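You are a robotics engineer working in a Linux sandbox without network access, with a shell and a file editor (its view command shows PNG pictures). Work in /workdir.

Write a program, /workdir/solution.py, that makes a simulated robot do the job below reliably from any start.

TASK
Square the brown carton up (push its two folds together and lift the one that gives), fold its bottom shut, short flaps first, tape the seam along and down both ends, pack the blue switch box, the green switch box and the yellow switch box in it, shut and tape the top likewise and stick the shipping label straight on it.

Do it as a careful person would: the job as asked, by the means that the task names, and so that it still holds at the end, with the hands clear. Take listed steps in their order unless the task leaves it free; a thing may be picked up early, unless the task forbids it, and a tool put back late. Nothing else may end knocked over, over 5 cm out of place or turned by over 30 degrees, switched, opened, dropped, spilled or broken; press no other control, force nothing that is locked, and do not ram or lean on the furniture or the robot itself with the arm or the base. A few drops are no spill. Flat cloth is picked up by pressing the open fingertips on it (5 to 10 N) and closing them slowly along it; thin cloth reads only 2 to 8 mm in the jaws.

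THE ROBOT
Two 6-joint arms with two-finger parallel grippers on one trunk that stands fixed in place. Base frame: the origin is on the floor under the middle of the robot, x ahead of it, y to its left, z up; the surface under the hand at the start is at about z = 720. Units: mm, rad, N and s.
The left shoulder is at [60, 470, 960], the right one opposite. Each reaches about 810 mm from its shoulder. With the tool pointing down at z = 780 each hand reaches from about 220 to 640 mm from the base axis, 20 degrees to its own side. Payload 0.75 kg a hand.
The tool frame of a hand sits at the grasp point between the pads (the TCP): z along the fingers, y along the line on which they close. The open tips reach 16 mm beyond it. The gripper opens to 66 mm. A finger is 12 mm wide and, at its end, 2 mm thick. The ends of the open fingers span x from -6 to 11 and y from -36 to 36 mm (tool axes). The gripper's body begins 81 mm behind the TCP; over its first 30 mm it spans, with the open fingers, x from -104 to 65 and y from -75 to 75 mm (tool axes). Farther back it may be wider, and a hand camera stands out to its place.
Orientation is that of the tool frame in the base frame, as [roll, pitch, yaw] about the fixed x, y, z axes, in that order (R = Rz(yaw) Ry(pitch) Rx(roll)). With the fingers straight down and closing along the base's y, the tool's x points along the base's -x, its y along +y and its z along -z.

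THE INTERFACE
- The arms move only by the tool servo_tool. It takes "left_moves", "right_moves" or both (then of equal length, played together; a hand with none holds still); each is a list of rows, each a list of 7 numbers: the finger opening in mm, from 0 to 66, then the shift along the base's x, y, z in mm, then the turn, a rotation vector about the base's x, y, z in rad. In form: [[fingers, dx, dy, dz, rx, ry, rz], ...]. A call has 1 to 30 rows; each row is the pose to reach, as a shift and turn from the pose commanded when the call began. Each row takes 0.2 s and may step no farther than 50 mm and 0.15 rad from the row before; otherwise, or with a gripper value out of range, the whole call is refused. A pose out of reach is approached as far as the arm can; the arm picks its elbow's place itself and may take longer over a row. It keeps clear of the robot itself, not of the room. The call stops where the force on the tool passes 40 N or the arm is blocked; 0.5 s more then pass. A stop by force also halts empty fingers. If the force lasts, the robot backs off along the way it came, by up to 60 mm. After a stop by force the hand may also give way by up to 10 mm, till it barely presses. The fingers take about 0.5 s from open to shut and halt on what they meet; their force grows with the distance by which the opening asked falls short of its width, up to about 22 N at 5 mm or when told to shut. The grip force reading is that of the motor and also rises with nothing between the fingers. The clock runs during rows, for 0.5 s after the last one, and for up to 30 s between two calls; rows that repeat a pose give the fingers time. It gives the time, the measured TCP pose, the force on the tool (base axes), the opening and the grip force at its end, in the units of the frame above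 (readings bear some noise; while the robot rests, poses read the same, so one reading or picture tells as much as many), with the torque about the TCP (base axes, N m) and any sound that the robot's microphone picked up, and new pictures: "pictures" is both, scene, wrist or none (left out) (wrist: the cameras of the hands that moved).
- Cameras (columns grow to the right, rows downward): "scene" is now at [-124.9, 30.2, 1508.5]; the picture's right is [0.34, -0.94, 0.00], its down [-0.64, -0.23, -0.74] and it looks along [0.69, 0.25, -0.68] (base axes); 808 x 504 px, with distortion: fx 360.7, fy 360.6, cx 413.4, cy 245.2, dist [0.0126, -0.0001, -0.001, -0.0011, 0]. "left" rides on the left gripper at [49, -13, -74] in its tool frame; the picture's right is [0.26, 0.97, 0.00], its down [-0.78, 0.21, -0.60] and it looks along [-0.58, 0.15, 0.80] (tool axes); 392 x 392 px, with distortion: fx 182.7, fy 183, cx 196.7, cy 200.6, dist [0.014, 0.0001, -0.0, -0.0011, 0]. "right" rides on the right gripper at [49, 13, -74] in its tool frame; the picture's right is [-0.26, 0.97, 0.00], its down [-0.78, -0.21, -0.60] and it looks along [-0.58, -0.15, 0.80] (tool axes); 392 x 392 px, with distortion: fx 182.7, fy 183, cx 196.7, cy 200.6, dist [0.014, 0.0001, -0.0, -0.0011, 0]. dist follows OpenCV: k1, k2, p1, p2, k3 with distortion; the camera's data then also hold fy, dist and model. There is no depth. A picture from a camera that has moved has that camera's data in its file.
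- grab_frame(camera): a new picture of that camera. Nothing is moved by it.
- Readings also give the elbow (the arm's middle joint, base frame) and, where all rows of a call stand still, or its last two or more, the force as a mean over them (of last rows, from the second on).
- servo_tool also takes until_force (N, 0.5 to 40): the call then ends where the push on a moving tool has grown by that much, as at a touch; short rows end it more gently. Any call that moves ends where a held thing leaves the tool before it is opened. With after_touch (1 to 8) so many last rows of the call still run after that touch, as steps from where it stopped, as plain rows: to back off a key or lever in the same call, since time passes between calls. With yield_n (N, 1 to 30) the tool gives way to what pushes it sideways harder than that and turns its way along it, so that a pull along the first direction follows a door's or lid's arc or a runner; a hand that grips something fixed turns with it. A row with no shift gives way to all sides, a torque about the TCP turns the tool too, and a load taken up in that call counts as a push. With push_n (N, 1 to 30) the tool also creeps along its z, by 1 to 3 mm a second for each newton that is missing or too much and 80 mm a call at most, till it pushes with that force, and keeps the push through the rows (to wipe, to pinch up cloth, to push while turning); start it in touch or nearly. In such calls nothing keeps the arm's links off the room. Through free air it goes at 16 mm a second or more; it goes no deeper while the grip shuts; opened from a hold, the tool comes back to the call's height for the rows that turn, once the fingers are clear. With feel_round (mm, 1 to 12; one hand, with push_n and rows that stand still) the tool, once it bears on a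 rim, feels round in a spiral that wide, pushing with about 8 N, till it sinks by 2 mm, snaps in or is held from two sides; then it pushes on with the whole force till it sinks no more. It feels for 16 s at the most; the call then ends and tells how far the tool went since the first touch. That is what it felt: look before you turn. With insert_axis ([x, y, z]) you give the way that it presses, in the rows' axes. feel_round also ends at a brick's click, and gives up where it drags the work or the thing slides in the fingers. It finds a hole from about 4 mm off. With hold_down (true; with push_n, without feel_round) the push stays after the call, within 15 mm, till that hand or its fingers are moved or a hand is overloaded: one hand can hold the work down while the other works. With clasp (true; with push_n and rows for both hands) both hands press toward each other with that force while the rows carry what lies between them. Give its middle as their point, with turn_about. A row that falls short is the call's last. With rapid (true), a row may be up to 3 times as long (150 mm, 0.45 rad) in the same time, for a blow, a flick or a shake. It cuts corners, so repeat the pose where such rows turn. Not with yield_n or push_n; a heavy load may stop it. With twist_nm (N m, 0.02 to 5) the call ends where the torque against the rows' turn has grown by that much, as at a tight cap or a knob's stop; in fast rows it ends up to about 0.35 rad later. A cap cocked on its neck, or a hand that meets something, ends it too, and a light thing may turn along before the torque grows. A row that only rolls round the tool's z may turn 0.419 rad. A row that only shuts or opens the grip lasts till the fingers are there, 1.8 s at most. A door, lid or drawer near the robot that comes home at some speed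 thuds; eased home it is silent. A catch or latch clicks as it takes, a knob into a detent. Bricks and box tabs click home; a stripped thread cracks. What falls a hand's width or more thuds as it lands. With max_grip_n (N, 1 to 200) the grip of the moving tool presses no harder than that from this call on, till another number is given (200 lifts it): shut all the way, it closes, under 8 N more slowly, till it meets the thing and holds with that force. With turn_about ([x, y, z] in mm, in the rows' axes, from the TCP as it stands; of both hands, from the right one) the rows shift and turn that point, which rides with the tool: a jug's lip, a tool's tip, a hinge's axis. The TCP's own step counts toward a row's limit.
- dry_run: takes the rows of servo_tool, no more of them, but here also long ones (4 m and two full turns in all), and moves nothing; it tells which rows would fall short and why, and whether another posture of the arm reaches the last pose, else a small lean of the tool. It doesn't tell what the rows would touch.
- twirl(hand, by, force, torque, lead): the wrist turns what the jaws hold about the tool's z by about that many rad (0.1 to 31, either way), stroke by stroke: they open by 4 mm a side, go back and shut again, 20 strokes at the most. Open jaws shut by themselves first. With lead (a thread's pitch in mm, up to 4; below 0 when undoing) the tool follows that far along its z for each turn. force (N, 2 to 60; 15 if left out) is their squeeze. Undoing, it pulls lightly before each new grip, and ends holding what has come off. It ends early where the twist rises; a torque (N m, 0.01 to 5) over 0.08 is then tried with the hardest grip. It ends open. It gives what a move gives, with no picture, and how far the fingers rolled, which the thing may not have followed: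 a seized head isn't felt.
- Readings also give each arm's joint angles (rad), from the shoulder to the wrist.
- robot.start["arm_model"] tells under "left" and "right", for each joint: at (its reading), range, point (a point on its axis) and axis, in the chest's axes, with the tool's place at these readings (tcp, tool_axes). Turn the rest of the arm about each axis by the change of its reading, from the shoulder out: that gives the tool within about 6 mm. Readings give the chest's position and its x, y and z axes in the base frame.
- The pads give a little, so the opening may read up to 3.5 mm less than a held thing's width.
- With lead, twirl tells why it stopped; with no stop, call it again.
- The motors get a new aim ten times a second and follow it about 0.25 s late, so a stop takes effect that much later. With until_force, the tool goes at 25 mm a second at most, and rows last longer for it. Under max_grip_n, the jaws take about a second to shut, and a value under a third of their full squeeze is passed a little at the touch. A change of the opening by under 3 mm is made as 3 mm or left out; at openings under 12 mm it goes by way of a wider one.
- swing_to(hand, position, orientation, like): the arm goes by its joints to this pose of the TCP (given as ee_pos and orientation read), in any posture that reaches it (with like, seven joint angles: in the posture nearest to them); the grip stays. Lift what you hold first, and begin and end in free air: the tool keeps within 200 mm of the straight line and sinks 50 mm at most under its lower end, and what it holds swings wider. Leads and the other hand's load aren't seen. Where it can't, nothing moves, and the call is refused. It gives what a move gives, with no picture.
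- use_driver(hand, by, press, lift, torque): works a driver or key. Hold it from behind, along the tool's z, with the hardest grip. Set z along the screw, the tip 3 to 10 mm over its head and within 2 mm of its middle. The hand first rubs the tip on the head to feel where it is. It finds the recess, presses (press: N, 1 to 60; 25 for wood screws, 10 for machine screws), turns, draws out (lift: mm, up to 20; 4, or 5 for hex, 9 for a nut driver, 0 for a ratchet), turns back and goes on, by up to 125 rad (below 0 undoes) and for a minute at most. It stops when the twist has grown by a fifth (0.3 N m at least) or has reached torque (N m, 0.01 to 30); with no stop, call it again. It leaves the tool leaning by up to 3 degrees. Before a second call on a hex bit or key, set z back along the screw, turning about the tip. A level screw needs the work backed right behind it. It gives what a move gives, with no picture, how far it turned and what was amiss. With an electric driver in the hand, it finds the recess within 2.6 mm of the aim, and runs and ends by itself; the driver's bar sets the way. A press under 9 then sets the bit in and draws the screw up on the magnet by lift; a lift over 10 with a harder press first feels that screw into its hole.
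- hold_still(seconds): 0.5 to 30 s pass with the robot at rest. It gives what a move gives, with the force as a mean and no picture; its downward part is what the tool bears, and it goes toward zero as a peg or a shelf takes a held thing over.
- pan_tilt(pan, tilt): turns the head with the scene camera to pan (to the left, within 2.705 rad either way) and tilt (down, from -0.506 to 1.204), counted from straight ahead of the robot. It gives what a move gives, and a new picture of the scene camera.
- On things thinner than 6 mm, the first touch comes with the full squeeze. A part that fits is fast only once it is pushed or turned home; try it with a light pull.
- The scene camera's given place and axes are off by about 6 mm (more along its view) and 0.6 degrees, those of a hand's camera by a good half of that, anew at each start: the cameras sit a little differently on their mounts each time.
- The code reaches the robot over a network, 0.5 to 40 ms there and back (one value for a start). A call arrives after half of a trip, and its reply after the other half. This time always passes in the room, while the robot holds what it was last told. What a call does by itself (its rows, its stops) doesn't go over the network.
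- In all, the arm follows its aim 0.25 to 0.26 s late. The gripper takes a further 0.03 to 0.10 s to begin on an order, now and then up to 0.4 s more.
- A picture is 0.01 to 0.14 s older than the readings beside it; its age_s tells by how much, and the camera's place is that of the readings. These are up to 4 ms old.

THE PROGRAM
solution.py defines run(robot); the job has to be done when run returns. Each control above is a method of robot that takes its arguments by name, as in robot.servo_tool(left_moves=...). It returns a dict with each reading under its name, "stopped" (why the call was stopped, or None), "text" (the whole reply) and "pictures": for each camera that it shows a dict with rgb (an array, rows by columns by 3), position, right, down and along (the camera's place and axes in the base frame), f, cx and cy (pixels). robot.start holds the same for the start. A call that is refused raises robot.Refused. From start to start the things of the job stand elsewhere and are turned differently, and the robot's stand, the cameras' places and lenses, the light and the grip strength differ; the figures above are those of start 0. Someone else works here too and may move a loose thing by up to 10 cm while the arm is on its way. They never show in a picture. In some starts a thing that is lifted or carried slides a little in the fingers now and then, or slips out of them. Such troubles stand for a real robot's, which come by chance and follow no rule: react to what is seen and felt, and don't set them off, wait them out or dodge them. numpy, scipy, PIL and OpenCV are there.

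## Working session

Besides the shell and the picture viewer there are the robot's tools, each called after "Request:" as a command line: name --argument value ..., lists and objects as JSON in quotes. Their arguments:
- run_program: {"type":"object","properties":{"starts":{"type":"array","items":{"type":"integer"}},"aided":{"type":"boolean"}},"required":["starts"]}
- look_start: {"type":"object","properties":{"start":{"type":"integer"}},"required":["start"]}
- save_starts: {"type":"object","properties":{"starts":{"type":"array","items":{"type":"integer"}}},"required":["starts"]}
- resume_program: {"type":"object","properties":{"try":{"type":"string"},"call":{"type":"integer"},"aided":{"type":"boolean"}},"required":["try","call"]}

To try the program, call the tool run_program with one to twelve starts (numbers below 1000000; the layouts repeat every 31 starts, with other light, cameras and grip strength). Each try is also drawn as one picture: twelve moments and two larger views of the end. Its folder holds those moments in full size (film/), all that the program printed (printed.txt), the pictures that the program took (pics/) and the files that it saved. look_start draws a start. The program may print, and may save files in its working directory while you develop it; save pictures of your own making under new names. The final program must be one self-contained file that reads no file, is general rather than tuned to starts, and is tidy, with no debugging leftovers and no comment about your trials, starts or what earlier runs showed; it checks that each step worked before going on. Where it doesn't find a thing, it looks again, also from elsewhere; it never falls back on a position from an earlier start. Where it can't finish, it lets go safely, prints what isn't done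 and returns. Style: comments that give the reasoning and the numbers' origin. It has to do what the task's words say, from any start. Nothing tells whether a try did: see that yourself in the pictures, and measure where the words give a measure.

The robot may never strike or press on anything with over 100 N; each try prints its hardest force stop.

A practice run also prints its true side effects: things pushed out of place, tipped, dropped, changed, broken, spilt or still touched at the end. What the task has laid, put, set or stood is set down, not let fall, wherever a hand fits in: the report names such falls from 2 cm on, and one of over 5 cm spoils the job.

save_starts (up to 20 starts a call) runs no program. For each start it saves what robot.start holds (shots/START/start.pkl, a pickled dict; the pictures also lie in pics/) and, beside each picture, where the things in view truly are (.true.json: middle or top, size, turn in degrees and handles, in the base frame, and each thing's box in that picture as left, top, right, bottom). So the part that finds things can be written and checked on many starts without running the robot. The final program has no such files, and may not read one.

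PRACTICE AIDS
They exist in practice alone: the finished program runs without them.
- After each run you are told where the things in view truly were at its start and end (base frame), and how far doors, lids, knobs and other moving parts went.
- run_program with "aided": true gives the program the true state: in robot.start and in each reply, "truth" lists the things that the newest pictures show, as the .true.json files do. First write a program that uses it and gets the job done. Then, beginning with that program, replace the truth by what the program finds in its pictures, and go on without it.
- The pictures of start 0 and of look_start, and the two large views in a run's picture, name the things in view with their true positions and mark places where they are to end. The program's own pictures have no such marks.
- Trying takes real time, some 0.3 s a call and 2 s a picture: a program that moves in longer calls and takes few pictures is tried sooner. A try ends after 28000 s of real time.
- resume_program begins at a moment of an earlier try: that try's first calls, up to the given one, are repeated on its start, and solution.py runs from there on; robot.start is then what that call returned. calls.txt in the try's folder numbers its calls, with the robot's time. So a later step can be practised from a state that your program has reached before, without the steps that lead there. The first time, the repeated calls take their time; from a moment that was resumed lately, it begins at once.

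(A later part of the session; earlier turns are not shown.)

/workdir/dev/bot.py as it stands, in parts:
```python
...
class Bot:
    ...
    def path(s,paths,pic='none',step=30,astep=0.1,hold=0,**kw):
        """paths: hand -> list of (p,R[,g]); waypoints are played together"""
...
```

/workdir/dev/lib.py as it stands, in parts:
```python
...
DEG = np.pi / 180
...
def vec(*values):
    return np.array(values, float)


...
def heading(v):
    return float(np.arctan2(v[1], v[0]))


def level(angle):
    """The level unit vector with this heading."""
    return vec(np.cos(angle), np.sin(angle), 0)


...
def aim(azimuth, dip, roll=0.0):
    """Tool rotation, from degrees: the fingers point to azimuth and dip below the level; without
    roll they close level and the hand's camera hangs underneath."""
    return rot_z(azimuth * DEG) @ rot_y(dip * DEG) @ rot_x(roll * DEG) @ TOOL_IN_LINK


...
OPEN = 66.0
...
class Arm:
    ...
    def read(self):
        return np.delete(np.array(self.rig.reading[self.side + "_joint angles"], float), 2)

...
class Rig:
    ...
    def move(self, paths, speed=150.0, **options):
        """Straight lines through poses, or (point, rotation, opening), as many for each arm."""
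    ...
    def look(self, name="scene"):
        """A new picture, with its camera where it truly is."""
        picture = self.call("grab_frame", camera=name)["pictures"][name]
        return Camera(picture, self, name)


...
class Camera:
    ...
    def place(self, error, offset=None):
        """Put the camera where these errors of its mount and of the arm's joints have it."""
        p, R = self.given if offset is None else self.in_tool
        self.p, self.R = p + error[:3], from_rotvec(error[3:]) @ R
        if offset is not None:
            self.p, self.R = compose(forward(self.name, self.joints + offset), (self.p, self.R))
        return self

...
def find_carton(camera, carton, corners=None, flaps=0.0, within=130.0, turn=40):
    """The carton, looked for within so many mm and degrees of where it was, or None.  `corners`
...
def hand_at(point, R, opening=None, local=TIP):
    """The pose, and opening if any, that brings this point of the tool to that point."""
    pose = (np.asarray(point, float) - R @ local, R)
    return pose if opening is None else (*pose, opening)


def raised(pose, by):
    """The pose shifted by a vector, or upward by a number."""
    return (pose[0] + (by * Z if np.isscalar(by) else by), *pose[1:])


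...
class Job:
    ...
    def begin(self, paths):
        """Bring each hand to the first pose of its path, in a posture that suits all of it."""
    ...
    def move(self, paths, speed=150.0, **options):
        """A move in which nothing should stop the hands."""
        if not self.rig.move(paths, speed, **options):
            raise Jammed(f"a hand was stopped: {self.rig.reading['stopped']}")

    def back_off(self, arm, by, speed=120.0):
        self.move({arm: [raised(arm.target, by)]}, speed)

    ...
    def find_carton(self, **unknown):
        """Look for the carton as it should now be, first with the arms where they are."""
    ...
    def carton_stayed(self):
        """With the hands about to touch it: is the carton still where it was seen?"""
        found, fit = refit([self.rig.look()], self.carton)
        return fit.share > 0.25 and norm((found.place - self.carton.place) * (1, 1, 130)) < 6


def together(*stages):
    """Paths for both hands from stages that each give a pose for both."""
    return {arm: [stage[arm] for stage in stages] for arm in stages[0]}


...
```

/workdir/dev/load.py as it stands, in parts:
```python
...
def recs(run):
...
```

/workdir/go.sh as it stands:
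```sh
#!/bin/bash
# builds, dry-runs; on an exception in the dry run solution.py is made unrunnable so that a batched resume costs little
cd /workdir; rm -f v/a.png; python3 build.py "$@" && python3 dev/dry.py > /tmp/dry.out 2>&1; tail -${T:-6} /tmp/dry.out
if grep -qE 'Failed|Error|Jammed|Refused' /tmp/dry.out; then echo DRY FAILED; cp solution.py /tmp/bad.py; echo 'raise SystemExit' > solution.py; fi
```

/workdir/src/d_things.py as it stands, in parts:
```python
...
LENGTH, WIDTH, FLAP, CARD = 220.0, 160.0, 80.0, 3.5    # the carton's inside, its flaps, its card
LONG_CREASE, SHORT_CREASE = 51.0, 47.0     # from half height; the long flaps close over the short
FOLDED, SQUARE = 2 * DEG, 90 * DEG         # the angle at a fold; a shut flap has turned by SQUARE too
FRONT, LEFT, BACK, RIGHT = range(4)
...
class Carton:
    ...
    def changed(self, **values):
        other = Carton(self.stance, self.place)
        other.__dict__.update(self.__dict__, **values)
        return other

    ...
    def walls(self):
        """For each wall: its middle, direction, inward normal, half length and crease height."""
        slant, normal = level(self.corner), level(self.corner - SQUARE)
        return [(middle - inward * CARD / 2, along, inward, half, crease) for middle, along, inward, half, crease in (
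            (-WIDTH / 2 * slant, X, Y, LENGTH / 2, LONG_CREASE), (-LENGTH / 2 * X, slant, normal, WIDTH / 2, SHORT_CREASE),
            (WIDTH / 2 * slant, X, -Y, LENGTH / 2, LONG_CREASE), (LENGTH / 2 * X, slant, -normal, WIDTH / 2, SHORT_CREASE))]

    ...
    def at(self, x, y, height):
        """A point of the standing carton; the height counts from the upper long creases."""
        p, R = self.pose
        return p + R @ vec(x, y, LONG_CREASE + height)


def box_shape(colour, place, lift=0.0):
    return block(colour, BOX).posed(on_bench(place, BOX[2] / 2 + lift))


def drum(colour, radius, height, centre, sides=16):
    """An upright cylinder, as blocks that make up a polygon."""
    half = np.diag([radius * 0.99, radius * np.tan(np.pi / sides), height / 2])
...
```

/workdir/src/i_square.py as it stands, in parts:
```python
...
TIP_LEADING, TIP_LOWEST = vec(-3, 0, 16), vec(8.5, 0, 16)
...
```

```bash
cd /workdir; cat src/h_job.py src/i_square.py; echo ------; cat dev/harness.py; echo -----; cat dev/t2.py; echo -----; cat dev/dry.py; echo ----; cat dev/load.py
```

```text
# ----------------------------------------------------------------------------------------------
# The state of the job, and what all its steps need.
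# ----------------------------------------------------------------------------------------------
# Where the carton stands to be shut and taped: both hands reach all of it, each from its own end.
WORK = vec(400, -220, -60 * DEG)


class Job:
    def __init__(self, rig):
        self.rig, self.left, self.right = rig, rig.left, rig.right
        self.carton = None
        self.places = {}                   # of the boxes, the "gun" and the "label", while on the bench
        self.gun_home = None

    def things(self, *left_out):
        """All that an arm has to keep clear of."""
        shapes = [FURNITURE] + [bulk_of(name, place) for name, place in self.places.items() if name not in left_out]
        return joined(*shapes, *([] if "carton" in left_out else [self.carton.shape()]))

    def park(self, *arms):
        for arm in arms or (self.right, self.left):
            travel(arm, PARKED, self.things())

    def begin(self, paths):
        """Bring each hand to the first pose of its path, in a posture that suits all of it."""
        postures = {arm: arm.plan(path) for arm, path in paths.items()}
        for arm, (q, room) in postures.items():
            if room < 0:
                raise Failed(f"the {arm.side} hand cannot reach its work")
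        for arm, (q, _) in postures.items():
            travel(arm, q, self.things())
            if len(paths[arm][0]) > 2 and paths[arm][0][2] != arm.opening:
                self.rig.grip(arm, paths[arm][0][2])

    def move(self, paths, speed=150.0, **options):
        """A move in which nothing should stop the hands."""
        if not self.rig.move(paths, speed, **options):
            raise Jammed(f"a hand was stopped: {self.rig.reading['stopped']}")

    def back_off(self, arm, by, speed=120.0):
        self.move({arm: [raised(arm.target, by)]}, speed)

    def look_round(self):
        """With the arms out of the way, bring the places of the loose things up to date."""
        self.park()
        camera = self.rig.look()
        for name in self.places:
            place = find_thing(camera, name)
            if place is not None:
                self.places[name] = place
        return camera

    def find_carton(self, **unknown):
        """Look for the carton as it should now be, first with the arms where they are."""
        for attempt in range(3):
            if attempt:
                self.park()
            if attempt == 2:
                unknown.update(within=220.0, turn=88)
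            found = find_carton(self.rig.look(), self.carton, **unknown)
            if found:
                self.carton = found
                return found
        raise Failed("the carton is not to be seen as it should be")

    def carton_stayed(self):
        """With the hands about to touch it: is the carton still where it was seen?"""
        found, fit = refit([self.rig.look()], self.carton)
        return fit.share > 0.25 and norm((found.place - self.carton.place) * (1, 1, 130)) < 6


def together(*stages):
    """Paths for both hands from stages that each give a pose for both."""
    return {arm: [stage[arm] for stage in stages] for arm in stages[0]}
# ----------------------------------------------------------------------------------------------
# Squaring the carton up, and standing it on its top flaps.
# ----------------------------------------------------------------------------------------------
# With the camera underneath, these edges of the fingertips lead and hang lowest; tool frame.
TIP_LEADING, TIP_LOWEST = vec(-3, 0, 16), vec(8.5, 0, 16)
# The creases spring back by two fifths, so the carton is pushed to their stop at 135.  For that its left
# fold is lifted, or the left wall would lean on the hand.  Each stage: corner angle, tilt of the
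# front wall, its shift toward the right, dips of the left and the right hand, and the push in N.
OPENING = ((25, 0, 0, 73, 80, 10), (45, 0, 15, 70, 86, 7), (65, 0, 30, 64, 90, 5), (82, 0, 40, 52, 90, 4),
           (100, 15, 40, 46, 90, 4), (120, 35, 40, 45, 84, 4), (135, 50, 40, 45, 76, 4))


def fold_hands(job, place, corner, tilt, shift, left_dip, right_dip, gap=0.0):
    """Open hands at the two folds of a carton that lay flat at this place; angles in degrees."""
    along, corner, tilt = level(place[2]), corner * DEG, tilt * DEG
    pivot = on_bench(place, CARD)[0] + along * ((LENGTH - WIDTH) / 2 + shift)     # the front wall's right end
    left = pivot - LENGTH * (along * np.cos(tilt) - Z * np.sin(tilt))
    right = pivot + WIDTH * (along * np.cos(corner - tilt) + Z * np.sin(corner - tilt))
    hands = {}
    for arm, fold, azimuth, dip in ((job.left, left - along * (gap + 2), place[2] / DEG, left_dip),
                                    (job.right, right + along * gap, place[2] / DEG + 180, right_dip)):
        R = aim(azimuth, dip)
        p = fold - R @ TIP_LEADING
        p[2] = max(fold[2] - 1.5, BENCH + 2) - (R @ TIP_LOWEST)[2]
        hands[arm] = (p, R, OPEN)
    return hands


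def fold_stages(job, place):
    """All the poses of squaring up, from above the folds on."""
    beside = fold_hands(job, place, 0, 0, 0, 73, 73, gap=12)
    return [{arm: raised(pose, 70) for arm, pose in beside.items()}, beside] + [fold_hands(job, place, *s[:5]) for s in OPENING]


def squeeze(job, hands, newtons, **options):
    """Push the folds together.  False if the hands ran on, as they do once a fold has slipped by."""
    way = unit(hands[job.right][0] - hands[job.left][0])
    job.move(together(hands), 60, push={job.left: newtons * way, job.right: -newtons * way}, **options)
    ran_on = sum(SIDE[arm.side] * (arm.pose[0] - arm.target[0]) @ way for arm in hands)
    return ran_on < 4 + 0.8 * newtons


def square_up(job, force=24.0):
    place = job.carton.place
    stages = fold_stages(job, place)
    job.begin(together(*stages))
    if not job.carton_stayed():
        return False
    job.left.point = job.right.point = TIP_LEADING
    job.move(together(stages[1]), 80)
    # The right fold is the one that gives: lifted a little, the folded walls part under the push.
    flat, lifted = (fold_hands(job, place, corner, 0, 0, 73, 73) for corner in (0, 10))
    held = all(squeeze(job, hands, newtons, rest=1) for hands, newtons in
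               ((flat, 4), (flat, 13), (lifted, 13), (lifted, (13 + force) / 2), (lifted, force))) \
        and all(squeeze(job, fold_hands(job, place, *stage[:5]), stage[5]) for stage in OPENING)
    if held:
        job.rig.call("hold_still", seconds=15)     # card creeps while it is held
        for stage in ((115, 26, 40, 44, 84), (100, 8, 40, 43, 88), (92, 0, 40, 43, 88)):
            squeeze(job, fold_hands(job, place, *stage), 2)
        middle = place[:2] + level(place[2])[:2] * (40 - WIDTH / 2 * (1 - np.cos(75 * DEG)))
        job.carton = Carton("lying", vec(*middle, place[2]), 75 * DEG)
    apart = 10 * level(place[2])
    job.move({job.left: [raised(job.left.target, by) for by in (5 * Z - apart, 70 * Z - 2.5 * apart)],
              job.right: [raised(job.right.target, by) for by in (4 * Z + (5 if held else 1) * apart, 60 * Z + 8 * apart)]}, 80)
    job.left.point = job.right.point = TIP
    job.park()
    job.find_carton(corners=[a * DEG for a in (2, 25, 50, 70, 90)], within=80.0, turn=16)
    return job.carton.corner > 60 * DEG


def hoist_hand(carton, edge, turn, bend, lift, roll):
    """The hand that pinches the back wall's free flap, bent outward by `bend`, with the carton
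    turned so far from lying to standing (both in degrees) about the front top flap's edge, and
    that edge so high over the given place."""
    p, R = on_bench(edge, lift)
    R = R @ rot_x(SQUARE - turn * DEG)
    crease = p + R @ vec(0, WIDTH * np.sin(carton.corner) + 1.5 * CARD, 2 * LONG_CREASE + FLAP)
    R = R @ rot_x(-bend * DEG)
    return hand_at(crease + R[:, 2] * 48, R @ aim(90, 90, roll), 0.0)


def stand_up(job):
    arm, carton = job.right, job.carton
    goal = vec(*WORK[:2], carton.place[2] + wrap(WORK[2] - carton.place[2], np.pi))
    here = carton.place + (LONG_CREASE + FLAP) * level(carton.place[2] + SQUARE)
    there = goal - (WIDTH / 2 * np.sin(carton.corner) + CARD) * level(goal[2] + SQUARE)
    # Dragged sideways the carton would fold up again, so it is carried, and then turned about its
    # edge, which does not slide.  The flap is bent at first to keep the hand off the robot's
    # table, and later so that its spring turns the hanging carton ahead of that arc.
    stages = ((here, 0, 35, 0), (here, 16, 19, 0), (here, 32, 3, 25), (there, 45, 33, 15),
              (there, 60, 22, 3), (there, 75, 10, 1), (there, 90, 0, 0))
    outward, paths = carton.pose[1][:, 2], []
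    for roll in (-90, 90):
        hoist = [hoist_hand(carton, *stage, roll) for stage in stages]
        # The lower finger goes in under the level flap, and lifts it as the fingers shut.
        paths.append([(*raised(hoist[0], out * outward - down * Z)[:2], opening)
                      for out, down, opening in ((100, 22, OPEN), (0, 22, OPEN), (0, 10, 25))] + hoist)
    path = max(paths, key=lambda poses: arm.plan(poses)[1])
    job.begin({arm: path})
    if not job.carton_stayed():
        return False
    job.move({arm: path[1:2]}, 80)
    job.move({arm: path[2:4]}, 25, rest=2)
    for part in (path[4:6],path[6:7],path[7:8],path[8:9],path[9:]):
        job.move({arm: part}, 90)
    job.carton = Carton("inverted", goal, carton.corner)
    job.rig.grip(arm, 30, rest=1)
    job.back_off(arm, 70)
    job.park(arm)
    job.find_carton(corners=[a * DEG for a in (60, 75, 90)], within=80.0, turn=24)
    return True
------
import pickle as _pk, glob as _glob, os as _os, time as _time, traceback as _tb, sys as _sys
np.set_printoptions(suppress=True,precision=1,linewidth=220)
def say(*a):
    with open('log.txt','a') as f: print(*a,file=f)
def _where():
    fs=[f.name for f in _tb.extract_stack()[:-2] if f.filename.endswith('solution.py')]
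    fs=[f for f in fs if f not in('play','move','swing','run','main','call','grip','<module>','<lambda>','<listcomp>','<dictcomp>','look')]
    return '.'.join(fs[-2:])
def _plain(o):
    if isinstance(o,Carton): return ('Carton',dict(o.__dict__))
    return o
def _unplain(o):
    if isinstance(o,tuple) and len(o)==2 and isinstance(o[0],str) and o[0]=='Carton':
        c=Carton('lying',(0,0,0)); c.__dict__.update(o[1]); return c
    return o
class DevRig(Rig):
    def __init__(s,robot):
        super().__init__(robot); s.n=0; s.mem={}; s.truth={}; s.t0=_time.time(); s.job=Job(s); s.last=''
        s.note(robot.start)
        if RESUME:
            f=f'/workdir/runs/{RESUME[0]}/state_{RESUME[1]:03d}.pkl'
            arms,s.head,s.mem=_pk.load(open(f,'rb')); s.n=RESUME[1]
            for a,d in zip(s.arms,arms): a.__dict__.update(d)
            s.job.__dict__.update({k:_unplain(v) for k,v in s.mem.get('job',{}).items()})
    def note(s,r):
        for t in r.get('truth') or []: s.truth[t['name'].replace('brown carton','c').replace(' switch box','')]=dict(t,n=s.n)
    def state(s):
        s.mem['job']={k:_plain(v) for k,v in s.job.__dict__.items() if k not in('rig','left','right')}
        return ([{k:v for k,v in a.__dict__.items() if k!='rig'} for a in s.arms],s.head,s.mem)
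    def save(s): _pk.dump(s.state(),open(f'state_{s.n:03d}.pkl','wb'))
    def call(s,name,**kw):
        s.save(); r=super().call(name,**kw); s.n+=1; s.last=r['text'] if name=='servo_tool' else s.last; s.note(r); s.reply=r
        rec={k:v for k,v in r.items() if k not in('pictures',)}; rec.update(n=s.n,what=name,where=_where(),reading={k:v for k,v in s.reading.items() if k not in('pictures','text','truth','arm_model')})
        rec['cams']={c:{k:v for k,v in p.items() if k!='rgb'} for c,p in (r.get('pictures') or {}).items()}
        for c,p in (r.get('pictures') or {}).items(): cv2.imwrite(f'c{s.n:03d}_{c}.png',p['rgb'][:,:,::-1])
        with open('log.pkl','ab') as f: _pk.dump(rec,f)
        for l in r['text'].split('\n'):
            if 'heard' in l or 'short' in l or 'left the' in l: say(f'   !{s.n}',l[:160])
        if name=='grab_frame' and r.get('truth') and 'survey' not in rec['where'] and 'take_views' not in rec['where']: s.brief(kw['camera'])
        return r
    def brief(s,cam):
        t={k:v for k,v in s.truth.items() if v['n']==s.n}; f=lambda k:('%.0f'%t[k]['now'] if k in t else '?')
        w=[t[k]['now'] if 'back' not in k else 180-t[k]['now'] for k in ('c left wall','c right wall','c back wall') if k in t]
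        b=t.get('c'); m=[(vec(*t[a]['centre'])+t[c]['centre'])/2 for a,c in (('c','c back wall'),('c left wall','c right wall')) if a in t and c in t]
        say(f'   T#{s.n} {cam[0]} wall',np.round(w[:1]),'bot',*[f(f'c {q} bottom flap') for q in('front','left','back','right')],'top',*[f(f'c {q} top flap') for q in('front','left','back','right')],'mid',m[0] if m else '?',('yaw %.0f tilt %s'%(b['yaw'],b['tilt'])) if b else '')
    def play(s,rows,*a,**kw):
        ok=super().play(rows,*a,**kw); w=_where()
        line=f"#{s.n} {w[-26:]} "
        for arm in sorted(rows,key=lambda a:a.side):
            p,R=arm.pose; t,T=arm.target
            f=lambda v:' '.join('%.0f'%x for x in v)
            line+=f"{arm.side[0].upper()} {f(arm.tip)} e {f(p-t)} a{norm(to_rotvec(R@T.T))/DEG:.0f} F {f(arm.force)} w{arm.width:.0f} | "
        if not ok or not (w.endswith('travel') or 'take_views' in w or 'survey' in w): say(line,(s.reply['stopped'] or '')[:90])
        s.save()
        if SPY and any(k in w for k in SPY) and not w.endswith('travel'): s.look()
        return ok
    def T(s,*names):
        for k,t in sorted(s.truth.items()):
            if any(n in k for n in names): say('     ',k,t['n'],t.get('centre'),t.get('yaw'),t.get('tilt'))
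SPY=()
_fc=find_carton
def find_carton(*a,**k):
    f=_fc(*a,**k); say('     found',None if f is None else f'{f.stance} {f.place/(1,1,DEG)} corner {f.corner/DEG:.0f} flaps {np.round(f.flaps[:4]/DEG)} share {f.share:.2f}'); return f
def run(robot):
    rig=DevRig(robot)
    try: main(rig,rig.job)
    except Exception:
        say('\n'.join(l.replace('  File ','').split('solution.py')[-1] for l in _tb.format_exc().split('\n')[3:] if l[:4]!='    '))
    rig.save(); say('calls',rig.n,'sim',round(rig.reading['time_s']),'real',round(_time.time()-rig.t0),'cpu',round(_time.process_time()))
def qs(goals): say('   q',*[f"{a.side[0]}{np.round(inverse(a.side,*g[:2],a.goal),2).tolist() if inverse(a.side,*g[:2],a.goal) is not None else None}" for a,g in goals.items()])
-----
SPY=('stand_up',)
def main(rig,job):
    job.find_carton(corners=[80*DEG]); say(stand_up(job))
-----
"""runs solution.py against a stand-in robot that just follows; catches planning errors"""
import sys,os,pickle,glob,shutil,numpy as np,cv2
os.makedirs('/tmp/dry',exist_ok=True); os.chdir('/tmp/dry'); [os.remove(f) for f in glob.glob('*')]
G={'__name__':'sol'}; exec(compile(open('/workdir/solution.py').read(),'solution.py','exec'),G)
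def recs(run):
    o=[]
    with open(f'/workdir/runs/{run}/log.pkl','rb') as f:
        while True:
            try: o.append(pickle.load(f))
            except EOFError: return o
run,call=G['RESUME']; rs=[r for r in recs(run) if r['n']<=call]
c0=cv2.imread('/workdir/runs/040_start1/c044_right.png'); r0=recs('040_start1'); pics={'scene':dict(recs('038_start1')[2]['cams']['scene'],rgb=np.zeros((504,808,3),np.uint8))}; pics['left']=pics['right']=dict([r for r in r0 if r['n']==44][0]['cams']['right'],rgb=c0*0); truth=[]
for r in rs:
    for c,p in r['cams'].items(): pics[c]=dict(p,rgb=cv2.imread(f"/workdir/runs/{run}/c{r['n']:03d}_{c}.png")[:,:,::-1])
    if r.get('truth'): truth=r['truth']
class Bot:
    start=dict(rs[-1]['reading'],text='',truth=truth,stopped=None)
    def __getattr__(s,name):
        def f(**k):
            r=dict(s.start,stopped=None,text='',truth=truth,pictures={})
            if name=='grab_frame': r['pictures']={k['camera']:pics.get(k['camera'],pics.get('scene'))}
            return r
        return f
D=G['DevRig']; old=G['Rig'].play
def play(s,rows,*a,**k):
    ok=old(s,rows,*a,**k); s.reading=dict(s.reading)
    for arm in s.arms: s.reading[arm.side+'_joint angles']=np.insert(arm.goal-arm.offset,2,0).tolist(); s.reading[arm.side+'_grip_width']=arm.opening
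    Bot.start=s.reading; return ok
G['Rig'].play=play
G['Job'].carton_stayed=lambda s:True
def fc(s,**k): return s.carton
G['Job'].find_carton=fc
if os.path.exists('/workdir/dev/drypatch.py'): exec(open('/workdir/dev/drypatch.py').read(),G)
G['run'](Bot())
for l in open('log.txt'):
    if l[0]!='#' and 'T#' not in l and l[0]!='(' and l.strip() and 'real time' not in l: print(l.rstrip()[:200])
----
import sys,pickle,glob; sys.path.insert(0,'/workdir/dev')
from lib import *
np.set_printoptions(suppress=True,precision=1,linewidth=200)
_c={}
import os
def rdir(run): return f'/workdir/runs/{run}' if os.path.isdir(f'/workdir/runs/{run}') else sorted(glob.glob(f'/workdir/runs/{run}*'))[0]
def recs(run):
    if run not in _c:
        o={}
        with open(rdir(run)+'/log.pkl','rb') as f:
            while True:
                try: r=pickle.load(f); o[r['n']]=r
                except EOFError: break
        _c[run]=o
    return _c[run]
def rig_at(run,n):
    d=rdir(run); r=recs(run)[n]
    class B: start=r['reading']
    rig=Rig(B); arms,rig.head,rig.mem=pickle.load(open(f'{d}/state_{n:03d}.pkl','rb'))
    for a,s in zip(rig.arms,arms): a.__dict__.update(s)
    rig.truth={t['name'].replace('brown carton','c').replace(' switch box',''):dict(t,n=n) for t in r.get('truth') or []}; rig.n=n
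    return rig
def cam_at(run,n):
    d=rdir(run); r=recs(run)[n]; rig=rig_at(run,n); (c,p),=r['cams'].items()
    cam=Camera(dict(p,rgb=cv2.imread(f'{d}/c{n:03d}_{c}.png')[:,:,::-1].copy()),rig,c); cam.rig=rig; return cam
def ortho(cam,pose,us,vs,h,sc=3,grid=20):
    U,V=np.meshgrid(np.arange(us[0],us[1],1/sc),np.arange(vs[1],vs[0],-1/sc))
    px=cam.project(pose[0]+np.stack([U,V,np.full_like(U,h)],-1)@pose[1].T).astype(np.float32)
    im=cv2.remap(np.ascontiguousarray(cam.rgb[:,:,::-1]),px,None,cv2.INTER_CUBIC)
    if grid:
        for u in range(int(np.ceil(us[0]/grid))*grid,us[1],grid):
            for v in range(int(np.ceil(vs[0]/grid))*grid,vs[1],grid): cv2.drawMarker(im,(int((u-us[0])*sc),int((vs[1]-v)*sc)),(0,255,255) if u==0 or v==0 else (255,255,0),cv2.MARKER_CROSS,5)
    return im
def overlay(camera,shapes,sc=2,im=None,col=(255,0,255)):
    if im is None: im=cv2.resize(np.ascontiguousarray(camera.rgb[:,:,::-1]),None,fx=sc,fy=sc,interpolation=cv2.INTER_CUBIC)
    for sh in shapes:
        for u in sh.outline(camera,3)[2]: cv2.circle(im,tuple(int(v) for v in np.round((u+.5)*sc-.5)),0,col,-1)
    return im
def sheet(ims,cols,name='/workdir/v/b.png'):
    h=max(i.shape[0] for i in ims); w=max(i.shape[1] for i in ims); o=np.zeros((h*-(-len(ims)//cols),w*cols,3),np.uint8)
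    for k,i in enumerate(ims): o[k//cols*h:k//cols*h+i.shape[0],k%cols*w:k%cols*w+i.shape[1]]=i
    cv2.imwrite(name,o)
```

```bash
cd /workdir; for f in s13 s14 gun s18; do echo "=== $f"; cat dev/$f.py; done
```

```text
=== s13
def main(rig):
    L,A=rig.arms
    mid=vec(402.2,-220.5,902); az=-89.82*DEG; t=level(az); n=level(az+np.pi/2); azd=az/DEG
    W=lambda u,v,h:mid+t*u+n*v+Z*h
    def pinch(b,inn,up,op,off=0,dip=35):
        T=from_rotvec(np.cross(Z,n)*b*DEG)
        return tcp(W(inn-111.5,-81.5,0)+T@(Z*up+n*off),T@aim(azd,dip),op)
    def press(u,h): return tcp(W(u,25,h),aim(azd+180,50),0)
    def back(a,r=66,out=0,u=-30):
        dip=35+a*0.25; a=a*DEG
        return tcp(W(u,81.5-r*np.sin(a)+(5+out)*np.cos(a),r*np.cos(a)+(5+out)*np.sin(a)),aim(azd+205,dip),0)
    def front(a,r=47,out=0,u=-60):
        a=a*DEG; return tcp(W(u,-81.5+r*np.sin(a)-(2+out)*np.cos(a)+33,r*np.cos(a)+(7+out)*np.sin(a)),aim(azd,38),66)
    nrm=lambda a,s,f:(s*n*np.cos(a*DEG)-Z*np.sin(a*DEG))*f
    ls=[pinch(0,-40,70,40,8),pinch(0,-20,50,40,8),pinch(0,45,45,40,8),pinch(0,50,20,40,8),pinch(0,50,-4,40,8)]
    rs=[press(150,80),press(110,70),press(66,50),press(58,20),press(52,-4)]
    begin(rig,{L:ls+[pinch(48,50,5,0),front(45),front(90)],A:rs+[back(0),back(90)]})
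    rig.move({L:ls,A:rs},80); brief(rig)
    rig.move({L:[pinch(0,50,-4,0)]},rest=2)
    rig.move({L:[pinch(20,50,-2,0),pinch(35,50,1,0),pinch(48,50,5,0)]},60); brief(rig)
    rig.move({A:[press(60,30),press(70,120),(back(0,out=25)[0]+Z*60,)+back(0)[1:],back(0,out=25),back(0)]}); brief(rig)
    for aa,f in (((15,30),3),((45,60),4),((75,90),7)):
        rig.move({A:[back(a) for a in aa],L:[L.target]*2},50,push={A:nrm(aa[-1],-1,f),L:n*f*np.cos(aa[-1]*DEG)}); brief(rig)
    rig.move({A:[back(90,u=10)]},50,push={A:-15*Z})
    T=from_rotvec(np.cross(Z,n)*42*DEG)
    rig.move({L:[pinch(42,50,10,16,5),pinch(42,50,25,30,12),front(42)]},50,push={L:nrm(42,1,3)}); brief(rig)
    rig.move({L:[front(a) for a in (60,75)]},50,push={L:nrm(75,1,8)}); brief(rig)
    rig.move({L:[front(90)]},50,push={L:-20*Z}); brief(rig)
    rig.move({A:[back(90,u=30,out=80)]}); brief(rig); rig.snap('left')
=== s14
ROLLER=vec(-183.5,-37,8)
def gpose(c,t,phi):
    u=-Z*np.cos(phi*DEG)+t*np.sin(phi*DEG); w=np.cross(Z,t); R=np.column_stack([-u,np.cross(w,u),-w]); return c-R@ROLLER,R
def main(rig):
    L,A=rig.arms
    g=vec(405.9,-446,737); R=aim(-5,90); A.opening=50
    t=level(82*DEG); mid=vec(400,-236,904)
    P=lambda u,h,phi:gpose(mid+t*u+Z*h,t,phi)
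    path=[P(-160,20,10),P(-160,-48,15),P(-125,-48,15),P(-125,0,15),P(-113,12,0),P(0,12,-20)]
    begin(rig,{A:[tcp(g+Z*290,R),tcp(g,R)]}); rig.move({A:[tcp(g+Z*40,R)]}); rig.move({A:[tcp(g,R)]},60)
    rig.grip(A,0,rest=2); A.load=(0.42,vec(-55,10,0))
    rig.move({A:[tcp(g+Z*300,R)]},80); rig.snap('right')
    begin(rig,{A:path}); rig.move({A:path[1:2]},80); rig.snap('right','scene')
    for p,F in ((P(-125,-48,15),t*8),(P(-125,-20,15),t*8),(P(-125,0,15),t*8),(P(-121,9,8),(t-Z)*6),(P(-110,12,0),-Z*10),(P(-70,12,-10),-Z*10),(P(-20,12,-20),-Z*10)):
        rig.move({A:[p]},40,push={A:F}); rig.snap('right'); brief(rig)
    rig.snap('left')
=== gun
GR=vec(-86,-27.4,27.5)
def inhand(x):
    R=from_rotvec(x[3:])@np.diag([-1.,1,-1]); return (x[:3]+vec(2.5,0,6)-R@GR,R)
class G:
    def __init__(s,rig,mid,t): s.rig=rig; s.A=rig.right; s.mid=mid; s.t=t; s.w=np.cross(Z,t); s.x=rig.mem.get('gx',np.zeros(6)); s.h=inhand(s.x); s.A.point=s.h[0]+s.h[1]@ROLLER
    def P(s,u,h,phi,w=0):
        f=-Z*np.cos(phi*DEG)+s.t*np.sin(phi*DEG); R=np.column_stack([f,np.cross(s.w,f),s.w])
        return compose((s.mid+s.t*u+Z*h+s.w*w-R@ROLLER,R),invert(s.h))
    def see(s,use=False):
        c=s.rig.look('right'); hand=s.A.pose
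        f=Fit(lambda x:[(c,k.posed(compose(hand,inhand(x)))) for k in GUN],s.x,[3,2,3,.02,.04,.1],(25,18,12,8,5,3),spacing=4); x=f.x
        g=compose(hand,inhand(x)); r=g[0]+g[1]@ROLLER-s.mid
        say('      gun',x[:3],x[3:]/DEG,'roller',vec(r@s.t,r@s.w,r[2]),'phi %.0f'%(np.arctan2(g[1][:,0]@s.t,-g[1][2,0])/DEG),'M %.2f'%(np.dot(s.rig.reading['right_ft_torque'],s.w)))
        if use: s.x=s.rig.mem['gx']=x; s.h=inhand(x); s.A.point=s.h[0]+s.h[1]@ROLLER
=== s18
#GUN
def main(rig):
    L,A=rig.arms; t=level(82.3*DEG); g=G(rig,vec(397,-235,903.75),t); P=g.P
    def rip(): return 'rip' in str(rig.last.split('heard')[1:])
    def view():
        rig.move({A:[P(-190,110,10,0)]},150); rig.snap()
    view()
    for phi,w,u0,u1,ds in ((0,52,-40,10,(0,2,4)),(-50,0,65,110,(4,9,12)),(0,0,65,110,(0,2,4))):
        for d in ds:
            rig.move({A:[P(u0,45,phi,w)]},150)
            rig.move({A:[P(u0,20,phi,w),P(u0,12-d,phi,w)]},30,rest=2); say('phi',phi,'w',w,'depth',d); g.see()
            rig.move({A:[P(u1,12-d,phi,w)]},60); r=rip()
            rig.move({A:[P(u1+10,35,phi,w)]},60); g.see()
            if r: break
        if r: break
    view()
```

```bash
cd /workdir; cat runs/056_start1/log.txt | cut -c1-200 | tail -30; ls runs/056_start1; python3 - <<'E'
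import sys; sys.path.insert(0,'dev')
from load import *
r=recs('056_start1')
for t in r[90]['truth']: print(t)
E
```

```text
   T#67 s wall [86.] bot ? ? ? 0 top ? ? ? ? mid ? yaw -87 tilt 0
     found lying [ 382.9 -118.1  -86.8] corner 87 flaps [0. 0. 0. 0.] share 0.96
   T#70 s wall [86.] bot 0 0 0 0 top ? 0 0 -0 mid [ 378.  -118.   803.5] yaw -87 tilt 0
#71 stand_up R 293 -124 890 e 1 -0 -1 a0 F -2 -2 1 w66 |  
   T#72 s wall [86.] bot 0 0 0 0 top ? 0 0 -0 mid [ 378.  -118.   803.5] yaw -87 tilt 0
#73 stand_up R 294 -123 915 e 1 -0 3 a0 F 1 0 -2 w3 |  
   T#74 s wall [85.] bot 0 0 -24 0 top ? 0 0 -0 mid [ 380.5 -117.   806.5] yaw -87 tilt 4
#75 stand_up R 408 -118 1006 e 0 -1 -3 a0 F -3 -2 -1 w2 |  
   T#76 s wall [86.] bot 0 0 -8 0 top 1 0 0 ? mid [ 452.5 -114.   880.5] yaw -87 tilt 27
#77 stand_up R 310 -273 1030 e 1 -1 3 a3 F 2 0 -1 w3 |  
   T#78 s wall [85.] bot 0 0 -16 0 top ? 0 0 -0 mid [ 278.  -281.   894.5] yaw -64 tilt 58
#79 stand_up R 366 -241 1009 e -1 -2 -1 a0 F -2 -1 -2 w2 |  
   T#80 s wall [84.] bot 0 0 -11 0 top ? 0 0 -0 mid [ 314.5 -262.   883. ] yaw -60 tilt 70
#81 stand_up R 419 -206 987 e -2 1 -0 a0 F -4 -2 -1 w2 |  
   T#82 s wall [84.] bot 0 0 -8 0 top ? 0 0 -0 mid [ 359.  -234.   867.5] yaw -60 tilt 77
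#83 stand_up R 471 -180 953 e 0 -1 3 a1 F -4 -3 5 w2 |  
   T#84 s wall [84.] bot 0 0 0 0 top ? 0 3 -0 mid [ 392.5 -216.   851.5] yaw -60 tilt 90
#85 stand_up R 471 -180 949 e 0 -1 -1 a0 F -2 -2 1 w30 |  
   T#86 s wall [84.] bot 0 0 -6 0 top ? 0 2 -0 mid [ 390.5 -217.   851. ] yaw -60 tilt 90
#87 stand_up.back_off R 473 -179 1019 e 2 1 -1 a0 F -5 -3 -2 w30 |  
   T#88 s wall [84.] bot 0 0 -6 0 top ? 0 2 -0 mid [ 390.5 -217.   851. ] yaw -60 tilt 90
   T#90 s wall [84.] bot 0 ? -6 0 top 1 ? ? -0 mid ? yaw -60 tilt 90
     found inverted [ 397.9 -218.1  -60. ] corner 83 flaps [0. 0. 0. 0.] share 0.75
True
calls 90 sim 154 real 42 cpu 3
c067_scene.png
c070_scene.png
c072_scene.png
c074_scene.png
c076_scene.png
c078_scene.png
c080_scene.png
c082_scene.png
c084_scene.png
c086_scene.png
c088_scene.png
c090_scene.png
calls.txt
film
film.png
log.pkl
log.txt
pics
printed.txt
solution.py
state_066.pkl
state_067.pkl
state_068.pkl
state_069.pkl
state_070.pkl
state_071.pkl
state_072.pkl
state_073.pkl
state_074.pkl
state_075.pkl
state_076.pkl
state_077.pkl
state_078.pkl
state_079.pkl
state_080.pkl
state_081.pkl
state_082.pkl
state_083.pkl
state_084.pkl
state_085.pkl
state_086.pkl
state_087.pkl
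state_088.pkl
state_089.pkl
state_090.pkl
{'name': 'brown carton', 'centre': [316.0, -250.0, 851.0], 'size': [220.0, 101.0, 4.0], 'yaw': -60.0, 'tilt': 90, 'foot_top_z': [801.0, 902.0]}
{'name': 'blue switch box', 'centre': [446.0, 123.0, 743.0], 'size': [115.0, 52.0, 46.0], 'yaw': 10.0, 'tilt': 0, 'foot_top_z': [720.0, 766.0]}
{'name': 'brown carton inside', 'top': [387.0, -210.0, 896.0], 'size': [208.0, 148.0], 'yaw': -60.0}
{'name': 'green switch box', 'centre': [434.0, 207.0, 743.0], 'size': [115.0, 52.0, 46.0], 'yaw': 2.0, 'tilt': 0, 'foot_top_z': [720.0, 766.0]}
{'name': 'yellow switch box', 'centre': [428.0, 296.0, 743.0], 'size': [115.0, 52.0, 46.0], 'yaw': 9.0, 'tilt': 0, 'foot_top_z': [720.0, 766.0]}
{'name': 'shipping label', 'centre': [609.0, 221.0, 795.0], 'size': [76.0, 114.0, 0.0], 'yaw': -105.0, 'tilt': 0, 'foot_top_z': [794.0, 796.0]}
{'name': 'brown carton right bottom flap', 'centre': [446.0, -315.0, 939.0], 'handles': [[422.0, -325.0, 971.0]], 'moves': 'turns', 'axis': [-0.92, -0.4, 0.0], 'pivot': [446.0, -315.0, 898.0], 'now': 0.0, 'shut_open': [90.0, 0.0]}
{'name': 'brown carton front bottom flap', 'centre': [316.0, -250.0, 943.0], 'handles': [[298.0, -219.0, 975.0]], 'moves': 'turns', 'axis': [-0.5, 0.87, 0.0], 'pivot': [316.0, -250.0, 902.0], 'now': 0.3, 'shut_open': [90.0, 0.0]}
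{'name': 'brown carton right wall', 'centre': [446.0, -315.0, 851.0], 'moves': 'turns', 'axis': [0.0, 0.0, 1.0], 'pivot': [372.0, -345.0, 851.0], 'now': 83.8, 'shut_open': [90.0, 0.0]}
{'name': 'red tape gun', 'centre': [449.0, -437.0, 749.0], 'size': [307.0, 125.0, 58.0], 'yaw': -5.0, 'tilt': 0, 'foot_top_z': [720.0, 778.0], 'handles': [[355.0, -446.0, 749.0]]}
{'name': 'brown carton right top flap', 'centre': [446.0, -315.0, 764.0], 'handles': [[446.0, -315.0, 732.0]], 'moves': 'turns', 'axis': [0.92, 0.4, 0.0], 'pivot': [446.0, -315.0, 805.0], 'now': -0.0, 'shut_open': [90.0, 0.0]}
{'name': 'brown carton back bottom flap', 'centre': [469.0, -182.0, 943.0], 'handles': [[490.0, -211.0, 975.0]], 'moves': 'turns', 'axis': [0.5, -0.87, 0.0], 'pivot': [465.0, -184.0, 902.0], 'now': -6.2, 'shut_open': [90.0, 0.0]}
{'name': 'brown carton front top flap', 'centre': [316.0, -250.0, 760.0], 'handles': [[317.0, -250.0, 728.0]], 'moves': 'turns', 'axis': [0.5, -0.87, 0.0], 'pivot': [316.0, -250.0, 801.0], 'now': 1.2, 'shut_open': [90.0, 0.0]}
```

View /workdir/runs/056_start1/c090_scene.png

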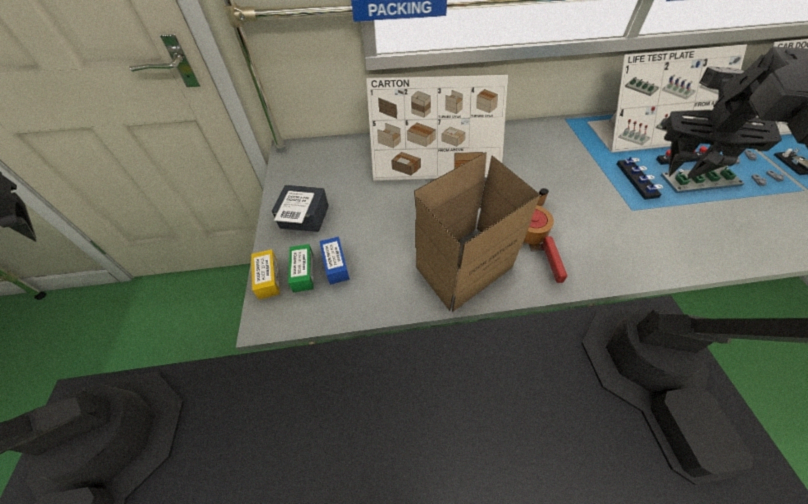

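```bash
cd /workdir; python3 - <<'E'
s=open('src/i_square.py').read()
s=s.replace("""    for part in (path[4:6],path[6:7],path[7:8],path[8:9],path[9:]):
        job.move({arm: part}, 90)
""","""    job.move({arm: path[4:]}, 90)
""")
open('src/i_square.py','w').write(s)
s=open('src/d_things.py').read()
s=s.replace('''        return p + R @ vec(x, y, LONG_CREASE + height)
''','''        return p + R @ vec(x, y, LONG_CREASE + height)

    def on_flap(self, wall, degrees, radius, along=0.0, off=0.0):
        """A point so far off the outer face of an upper flap at this angle, and that face's normal."""
        (p, R), (middle, direction, inward, _, crease) = self.pose, self.walls()[wall]
        out = Z * np.cos(degrees * DEG) + inward * np.sin(degrees * DEG)
        face = Z * np.sin(degrees * DEG) - inward * np.cos(degrees * DEG)
        return p + R @ (middle + direction * along + Z * crease + out * radius + face * (CARD / 2 + off)), R @ face
''')
open('src/d_things.py','w').write(s)
E
cat > src/j_shut.py <<'E'
# ----------------------------------------------------------------------------------------------
# Shutting the four upper flaps.  They spring back, and a long one jams on a short one that is not
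# within 4 degrees of shut, so one hand always holds what is shut while the other folds on.
# ----------------------------------------------------------------------------------------------
def hook(carton, wall, angle, radius, along, off=0.0):
    """The right hand, upright and open astride a flap, whose outer finger draws that flap in."""
    point = carton.on_flap(wall, max(angle, 0), radius, along, off)[0]
    if angle < 0:                          # a flap that leans out meets the pad with its edge
        edge, face = carton.on_flap(wall, angle, FLAP, along)
        point = edge + off * level(heading(face)) - (FLAP - radius) * Z
    outer = -1 if wall == RIGHT else 1     # so turned, the hand's bulky back is away from the other hand
    return hand_at(point, aim(carton.place[2] / DEG + 90 * (wall == RIGHT), 90), OPEN, vec(3, outer * OPEN / 2, 16))


def poke(carton, angle, off=0.0):
    """The left hand, shut, with its tip on the left flap."""
    R = aim(carton.place[2] / DEG, np.interp(angle, (0, 90), (3, 36)))
    return hand_at(carton.on_flap(LEFT, angle, 52, 0, off)[0], R, 0.0, TIP_LOWEST)


def sweep(carton, angle, off=0.0):
    """The left hand, shut, with its tip on the front flap near that flap's left end."""
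    R = aim(carton.place[2] / DEG + np.interp(angle, (0, 90), (25, 8)), np.interp(angle, (-40, 0, 90), (5, 20, 33)))
    return hand_at(carton.on_flap(FRONT, angle, np.interp(angle, (0, 90), (58, 66)), -80, off + 2)[0], R, 0.0, vec(7, 0, 16))


def straddle(carton, height=0.0, x=-70.0):
    """The left hand, open, with a fingertip on each long flap."""
    return hand_at(carton.at(x, 0, CARD / 2 + height), aim(carton.place[2] / DEG, 36), OPEN, TIP_LOWEST)


def fold_short_flaps(job):
    carton, left, right = job.carton, job.left, job.right
    start = {wall: carton.flaps[wall] / DEG for wall in (LEFT, RIGHT)}
    # The two pushes cancel, so the light carton stays put.  The left flap leads at the end, to
    # come under the right hand's idle finger; the open fingers just span the gap between the flaps.
    stages = [{left: poke(carton, start[LEFT], 40), right: raised(hook(carton, RIGHT, start[RIGHT], 68, 28, 14), 60)},
              {left: poke(carton, start[LEFT], 12), right: hook(carton, RIGHT, start[RIGHT], 68, 28, 14)}]
    stages += [{left: poke(carton, a), right: hook(carton, RIGHT, a, 68, 28)} for a in range(int(min(start.values())), 36, 12)]
    stages += [{left: poke(carton, a), right: hook(carton, RIGHT, b, radius, 28)}
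               for a, b, radius in ((50, 45, 68), (70, 60, 69), (85, 75, 70), (90, 86, 72), (90, 89, 78.7))]
    job.begin(together(*stages))
    if not job.carton_stayed():
        return False
    job.move(together(stages[1]), 80)
    for part in (stages[2:-5], stages[-5:-3], stages[-3:-1]):
        job.move(together(*part), 50)
    job.move(together(stages[-1]), 25, push={left: -4 * Z, right: -1 * Z})
    job.move({right: [hook(carton, RIGHT, 90, 78.7, 28)]}, push={right: -10 * Z}, rest=1)
    return True


def fold_long_flaps(job):
    carton, left, right = job.carton, job.left, job.right
    along = level(carton.place[2])
    start = carton.flaps[FRONT] / DEG
    beside = sweep(carton, start, 14)
    job.move({left: [raised(left.target, 15 * Z - 20 * along), raised(poke(carton, 90), 45 * Z - 80 * along),
                     raised(beside, -60 * along), beside]}, 120)
    for angles, newtons in ((np.arange(start, 31, 15), 2), ((45, 60), 4), ((75, 90), 8)):
        job.move({left: [sweep(carton, a) for a in angles]}, 50, push={left: -newtons * carton.on_flap(FRONT, angles[-1], 0)[1]})
    job.move({left: [left.target]}, push={left: -15 * Z}, rest=1)

    start = carton.flaps[BACK] / DEG
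    beside = hook(carton, BACK, start, 68, 45, 14)
    job.move({right: [raised(right.target, 40), raised(right.target, 105), raised(beside, 45), beside]}, 150)
    for angles, newtons in ((np.arange(start, 31, 15), 2), ((45, 60), 3), ((75, 90), 6)):
        job.move({right: [hook(carton, BACK, a, np.interp(a, (30, 90), (68, 49)), 45) for a in angles]}, 50,
                 push={right: -newtons * carton.on_flap(BACK, angles[-1], 0)[1]})
    job.move({right: [right.target]}, push={right: -20 * Z}, rest=1)
    job.move({left: [raised(left.target, 20), straddle(carton, 20), straddle(carton, 6)]}, 80)
    job.move({left: [straddle(carton)]}, 30, push={left: -20 * Z}, rest=1)
    job.carton = carton.changed(flaps=np.r_[[SQUARE] * 4, carton.flaps[4:]])
    job.back_off(right, 70)
E
cat > dev/t3.py <<'E'
SPY=('fold_',)
def main(rig,job):
    job.find_carton(corners=[80*DEG],flaps=np.r_[[.1]*4,[0]*4]); fold_short_flaps(job); rig.look('right'); fold_long_flaps(job); rig.look(); rig.look('left')
E
./go.sh dev/t3.py 056_start1 90
```

```text
calls 137 sim 154 real 1 cpu 1
```

Request:
resume_program --try "056_start1" --call 90 --aided true

```text
start 1: the program ran to its end; ended at 197 s after 49 calls; force stops 0; side effects: none; picture: runs/057_start1/film.png
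truly, at the start (base frame, mm): blue switch box middle [446.0, 123.0, 743.0], turned 10.0 degrees; brown carton inside top [331.0, -77.0, 803.0], turned -87.0 degrees; green switch box middle [434.0, 207.0, 743.0], turned 2.0 degrees; yellow switch box middle [428.0, 296.0, 743.0], turned 9.0 degrees; shipping label middle [609.0, 221.0, 795.0], turned -105.0 degrees; brown carton left wall middle [373.0, -44.0, 728.0], turned to 2.0 degrees (shut 90.0, open 0.0); brown carton left bottom flap middle [286.0, -49.0, 728.0], turned to 0.0 degrees (shut 90.0, open 0.0); brown carton front bottom flap middle [284.0, -80.0, 722.0], turned to 0.0 degrees (shut 90.0, open 0.0); brown carton left top flap middle [461.0, -39.0, 728.0], turned to 0.0 degrees (shut 90.0, open 0.0); brown carton front top flap middle [466.0, -69.0, 722.0], turned to 0.0 degrees (shut 90.0, open 0.0); brown carton back wall middle [385.0, -234.0, 731.0], turned to 178.0 degrees (shut 90.0, open 0.0); brown carton back bottom flap middle [293.0, -239.0, 731.0], turned to 0.0 degrees (shut 90.0, open 0.0); brown carton back top flap middle [476.0, -229.0, 731.0], turned to 0.0 degrees (shut 90.0, open 0.0); label feeder middle [634.0, 214.0, 757.0], turned -105.0 degrees
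truly, at the end (base frame, mm): brown carton middle [369.0, -217.0, 851.0], turned -110.0 degrees; blue switch box middle [446.0, 123.0, 743.0], turned 10.0 degrees; brown carton inside top [445.0, -245.0, 896.0], turned -110.0 degrees; green switch box middle [434.0, 207.0, 743.0], turned 2.0 degrees; yellow switch box middle [428.0, 296.0, 743.0], turned 9.0 degrees; shipping label middle [609.0, 221.0, 795.0], turned -105.0 degrees; brown carton front bottom flap middle [372.0, -218.0, 943.0], turned to 5.1 degrees (shut 90.0, open 0.0); brown carton right bottom flap middle [420.0, -312.0, 911.0], turned to 71.8 degrees (shut 90.0, open 0.0); brown carton back bottom flap middle [527.0, -273.0, 943.0], turned to -6.2 degrees (shut 90.0, open 0.0); brown carton front top flap middle [370.0, -217.0, 760.0], turned to 1.7 degrees (shut 90.0, open 0.0); brown carton left bottom flap middle [474.0, -169.0, 923.0], turned to 52.3 degrees (shut 90.0, open 0.0); brown carton left wall middle [484.0, -139.0, 851.0], turned to 90.8 degrees (shut 90.0, open 0.0); brown carton left top flap middle [484.0, -139.0, 764.0], turned to 0.0 degrees (shut 90.0, open 0.0); brown carton right wall middle [407.0, -349.0, 851.0], turned to 90.8 degrees (shut 90.0, open 0.0); brown carton back wall middle [523.0, -271.0, 851.0], turned to 89.2 degrees (shut 90.0, open 0.0); brown carton back top flap middle [523.0, -271.0, 760.0], turned to 0.8 degrees (shut 90.0, open 0.0)
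truly, parts that move: brown carton left wall turns from 90 (shut) to 0 (open) degrees: 2 at the start, 2 to 92.3 on the way, 90.8 at the end; brown carton left bottom flap turns from 90 (shut) to 0 (open) degrees: 0 at the start, 0 to 92.6 on the way, 52.3 at the end; brown carton front bottom flap turns from 90 (shut) to 0 (open) degrees: 0 at the start, 0 to 24.7 on the way, 5.1 at the end; brown carton left top flap turns from 90 (shut) to 0 (open) degrees: 0 at the start, 0 to 0 on the way, 0 at the end; brown carton front top flap turns from 90 (shut) to 0 (open) degrees: 0 at the start, -3.9 to 10.1 on the way, 1.7 at the end; brown carton back wall turns from 90 (shut) to 0 (open) degrees: 178 at the start, 87.7 to 178 on the way, 89.2 at the end; brown carton back bottom flap turns from 90 (shut) to 0 (open) degrees: 0 at the start, -24 to 0 on the way, -6.2 at the end; brown carton back top flap turns from 90 (shut) to 0 (open) degrees: 0 at the start, 0 to 6 on the way, 0.8 at the end
```

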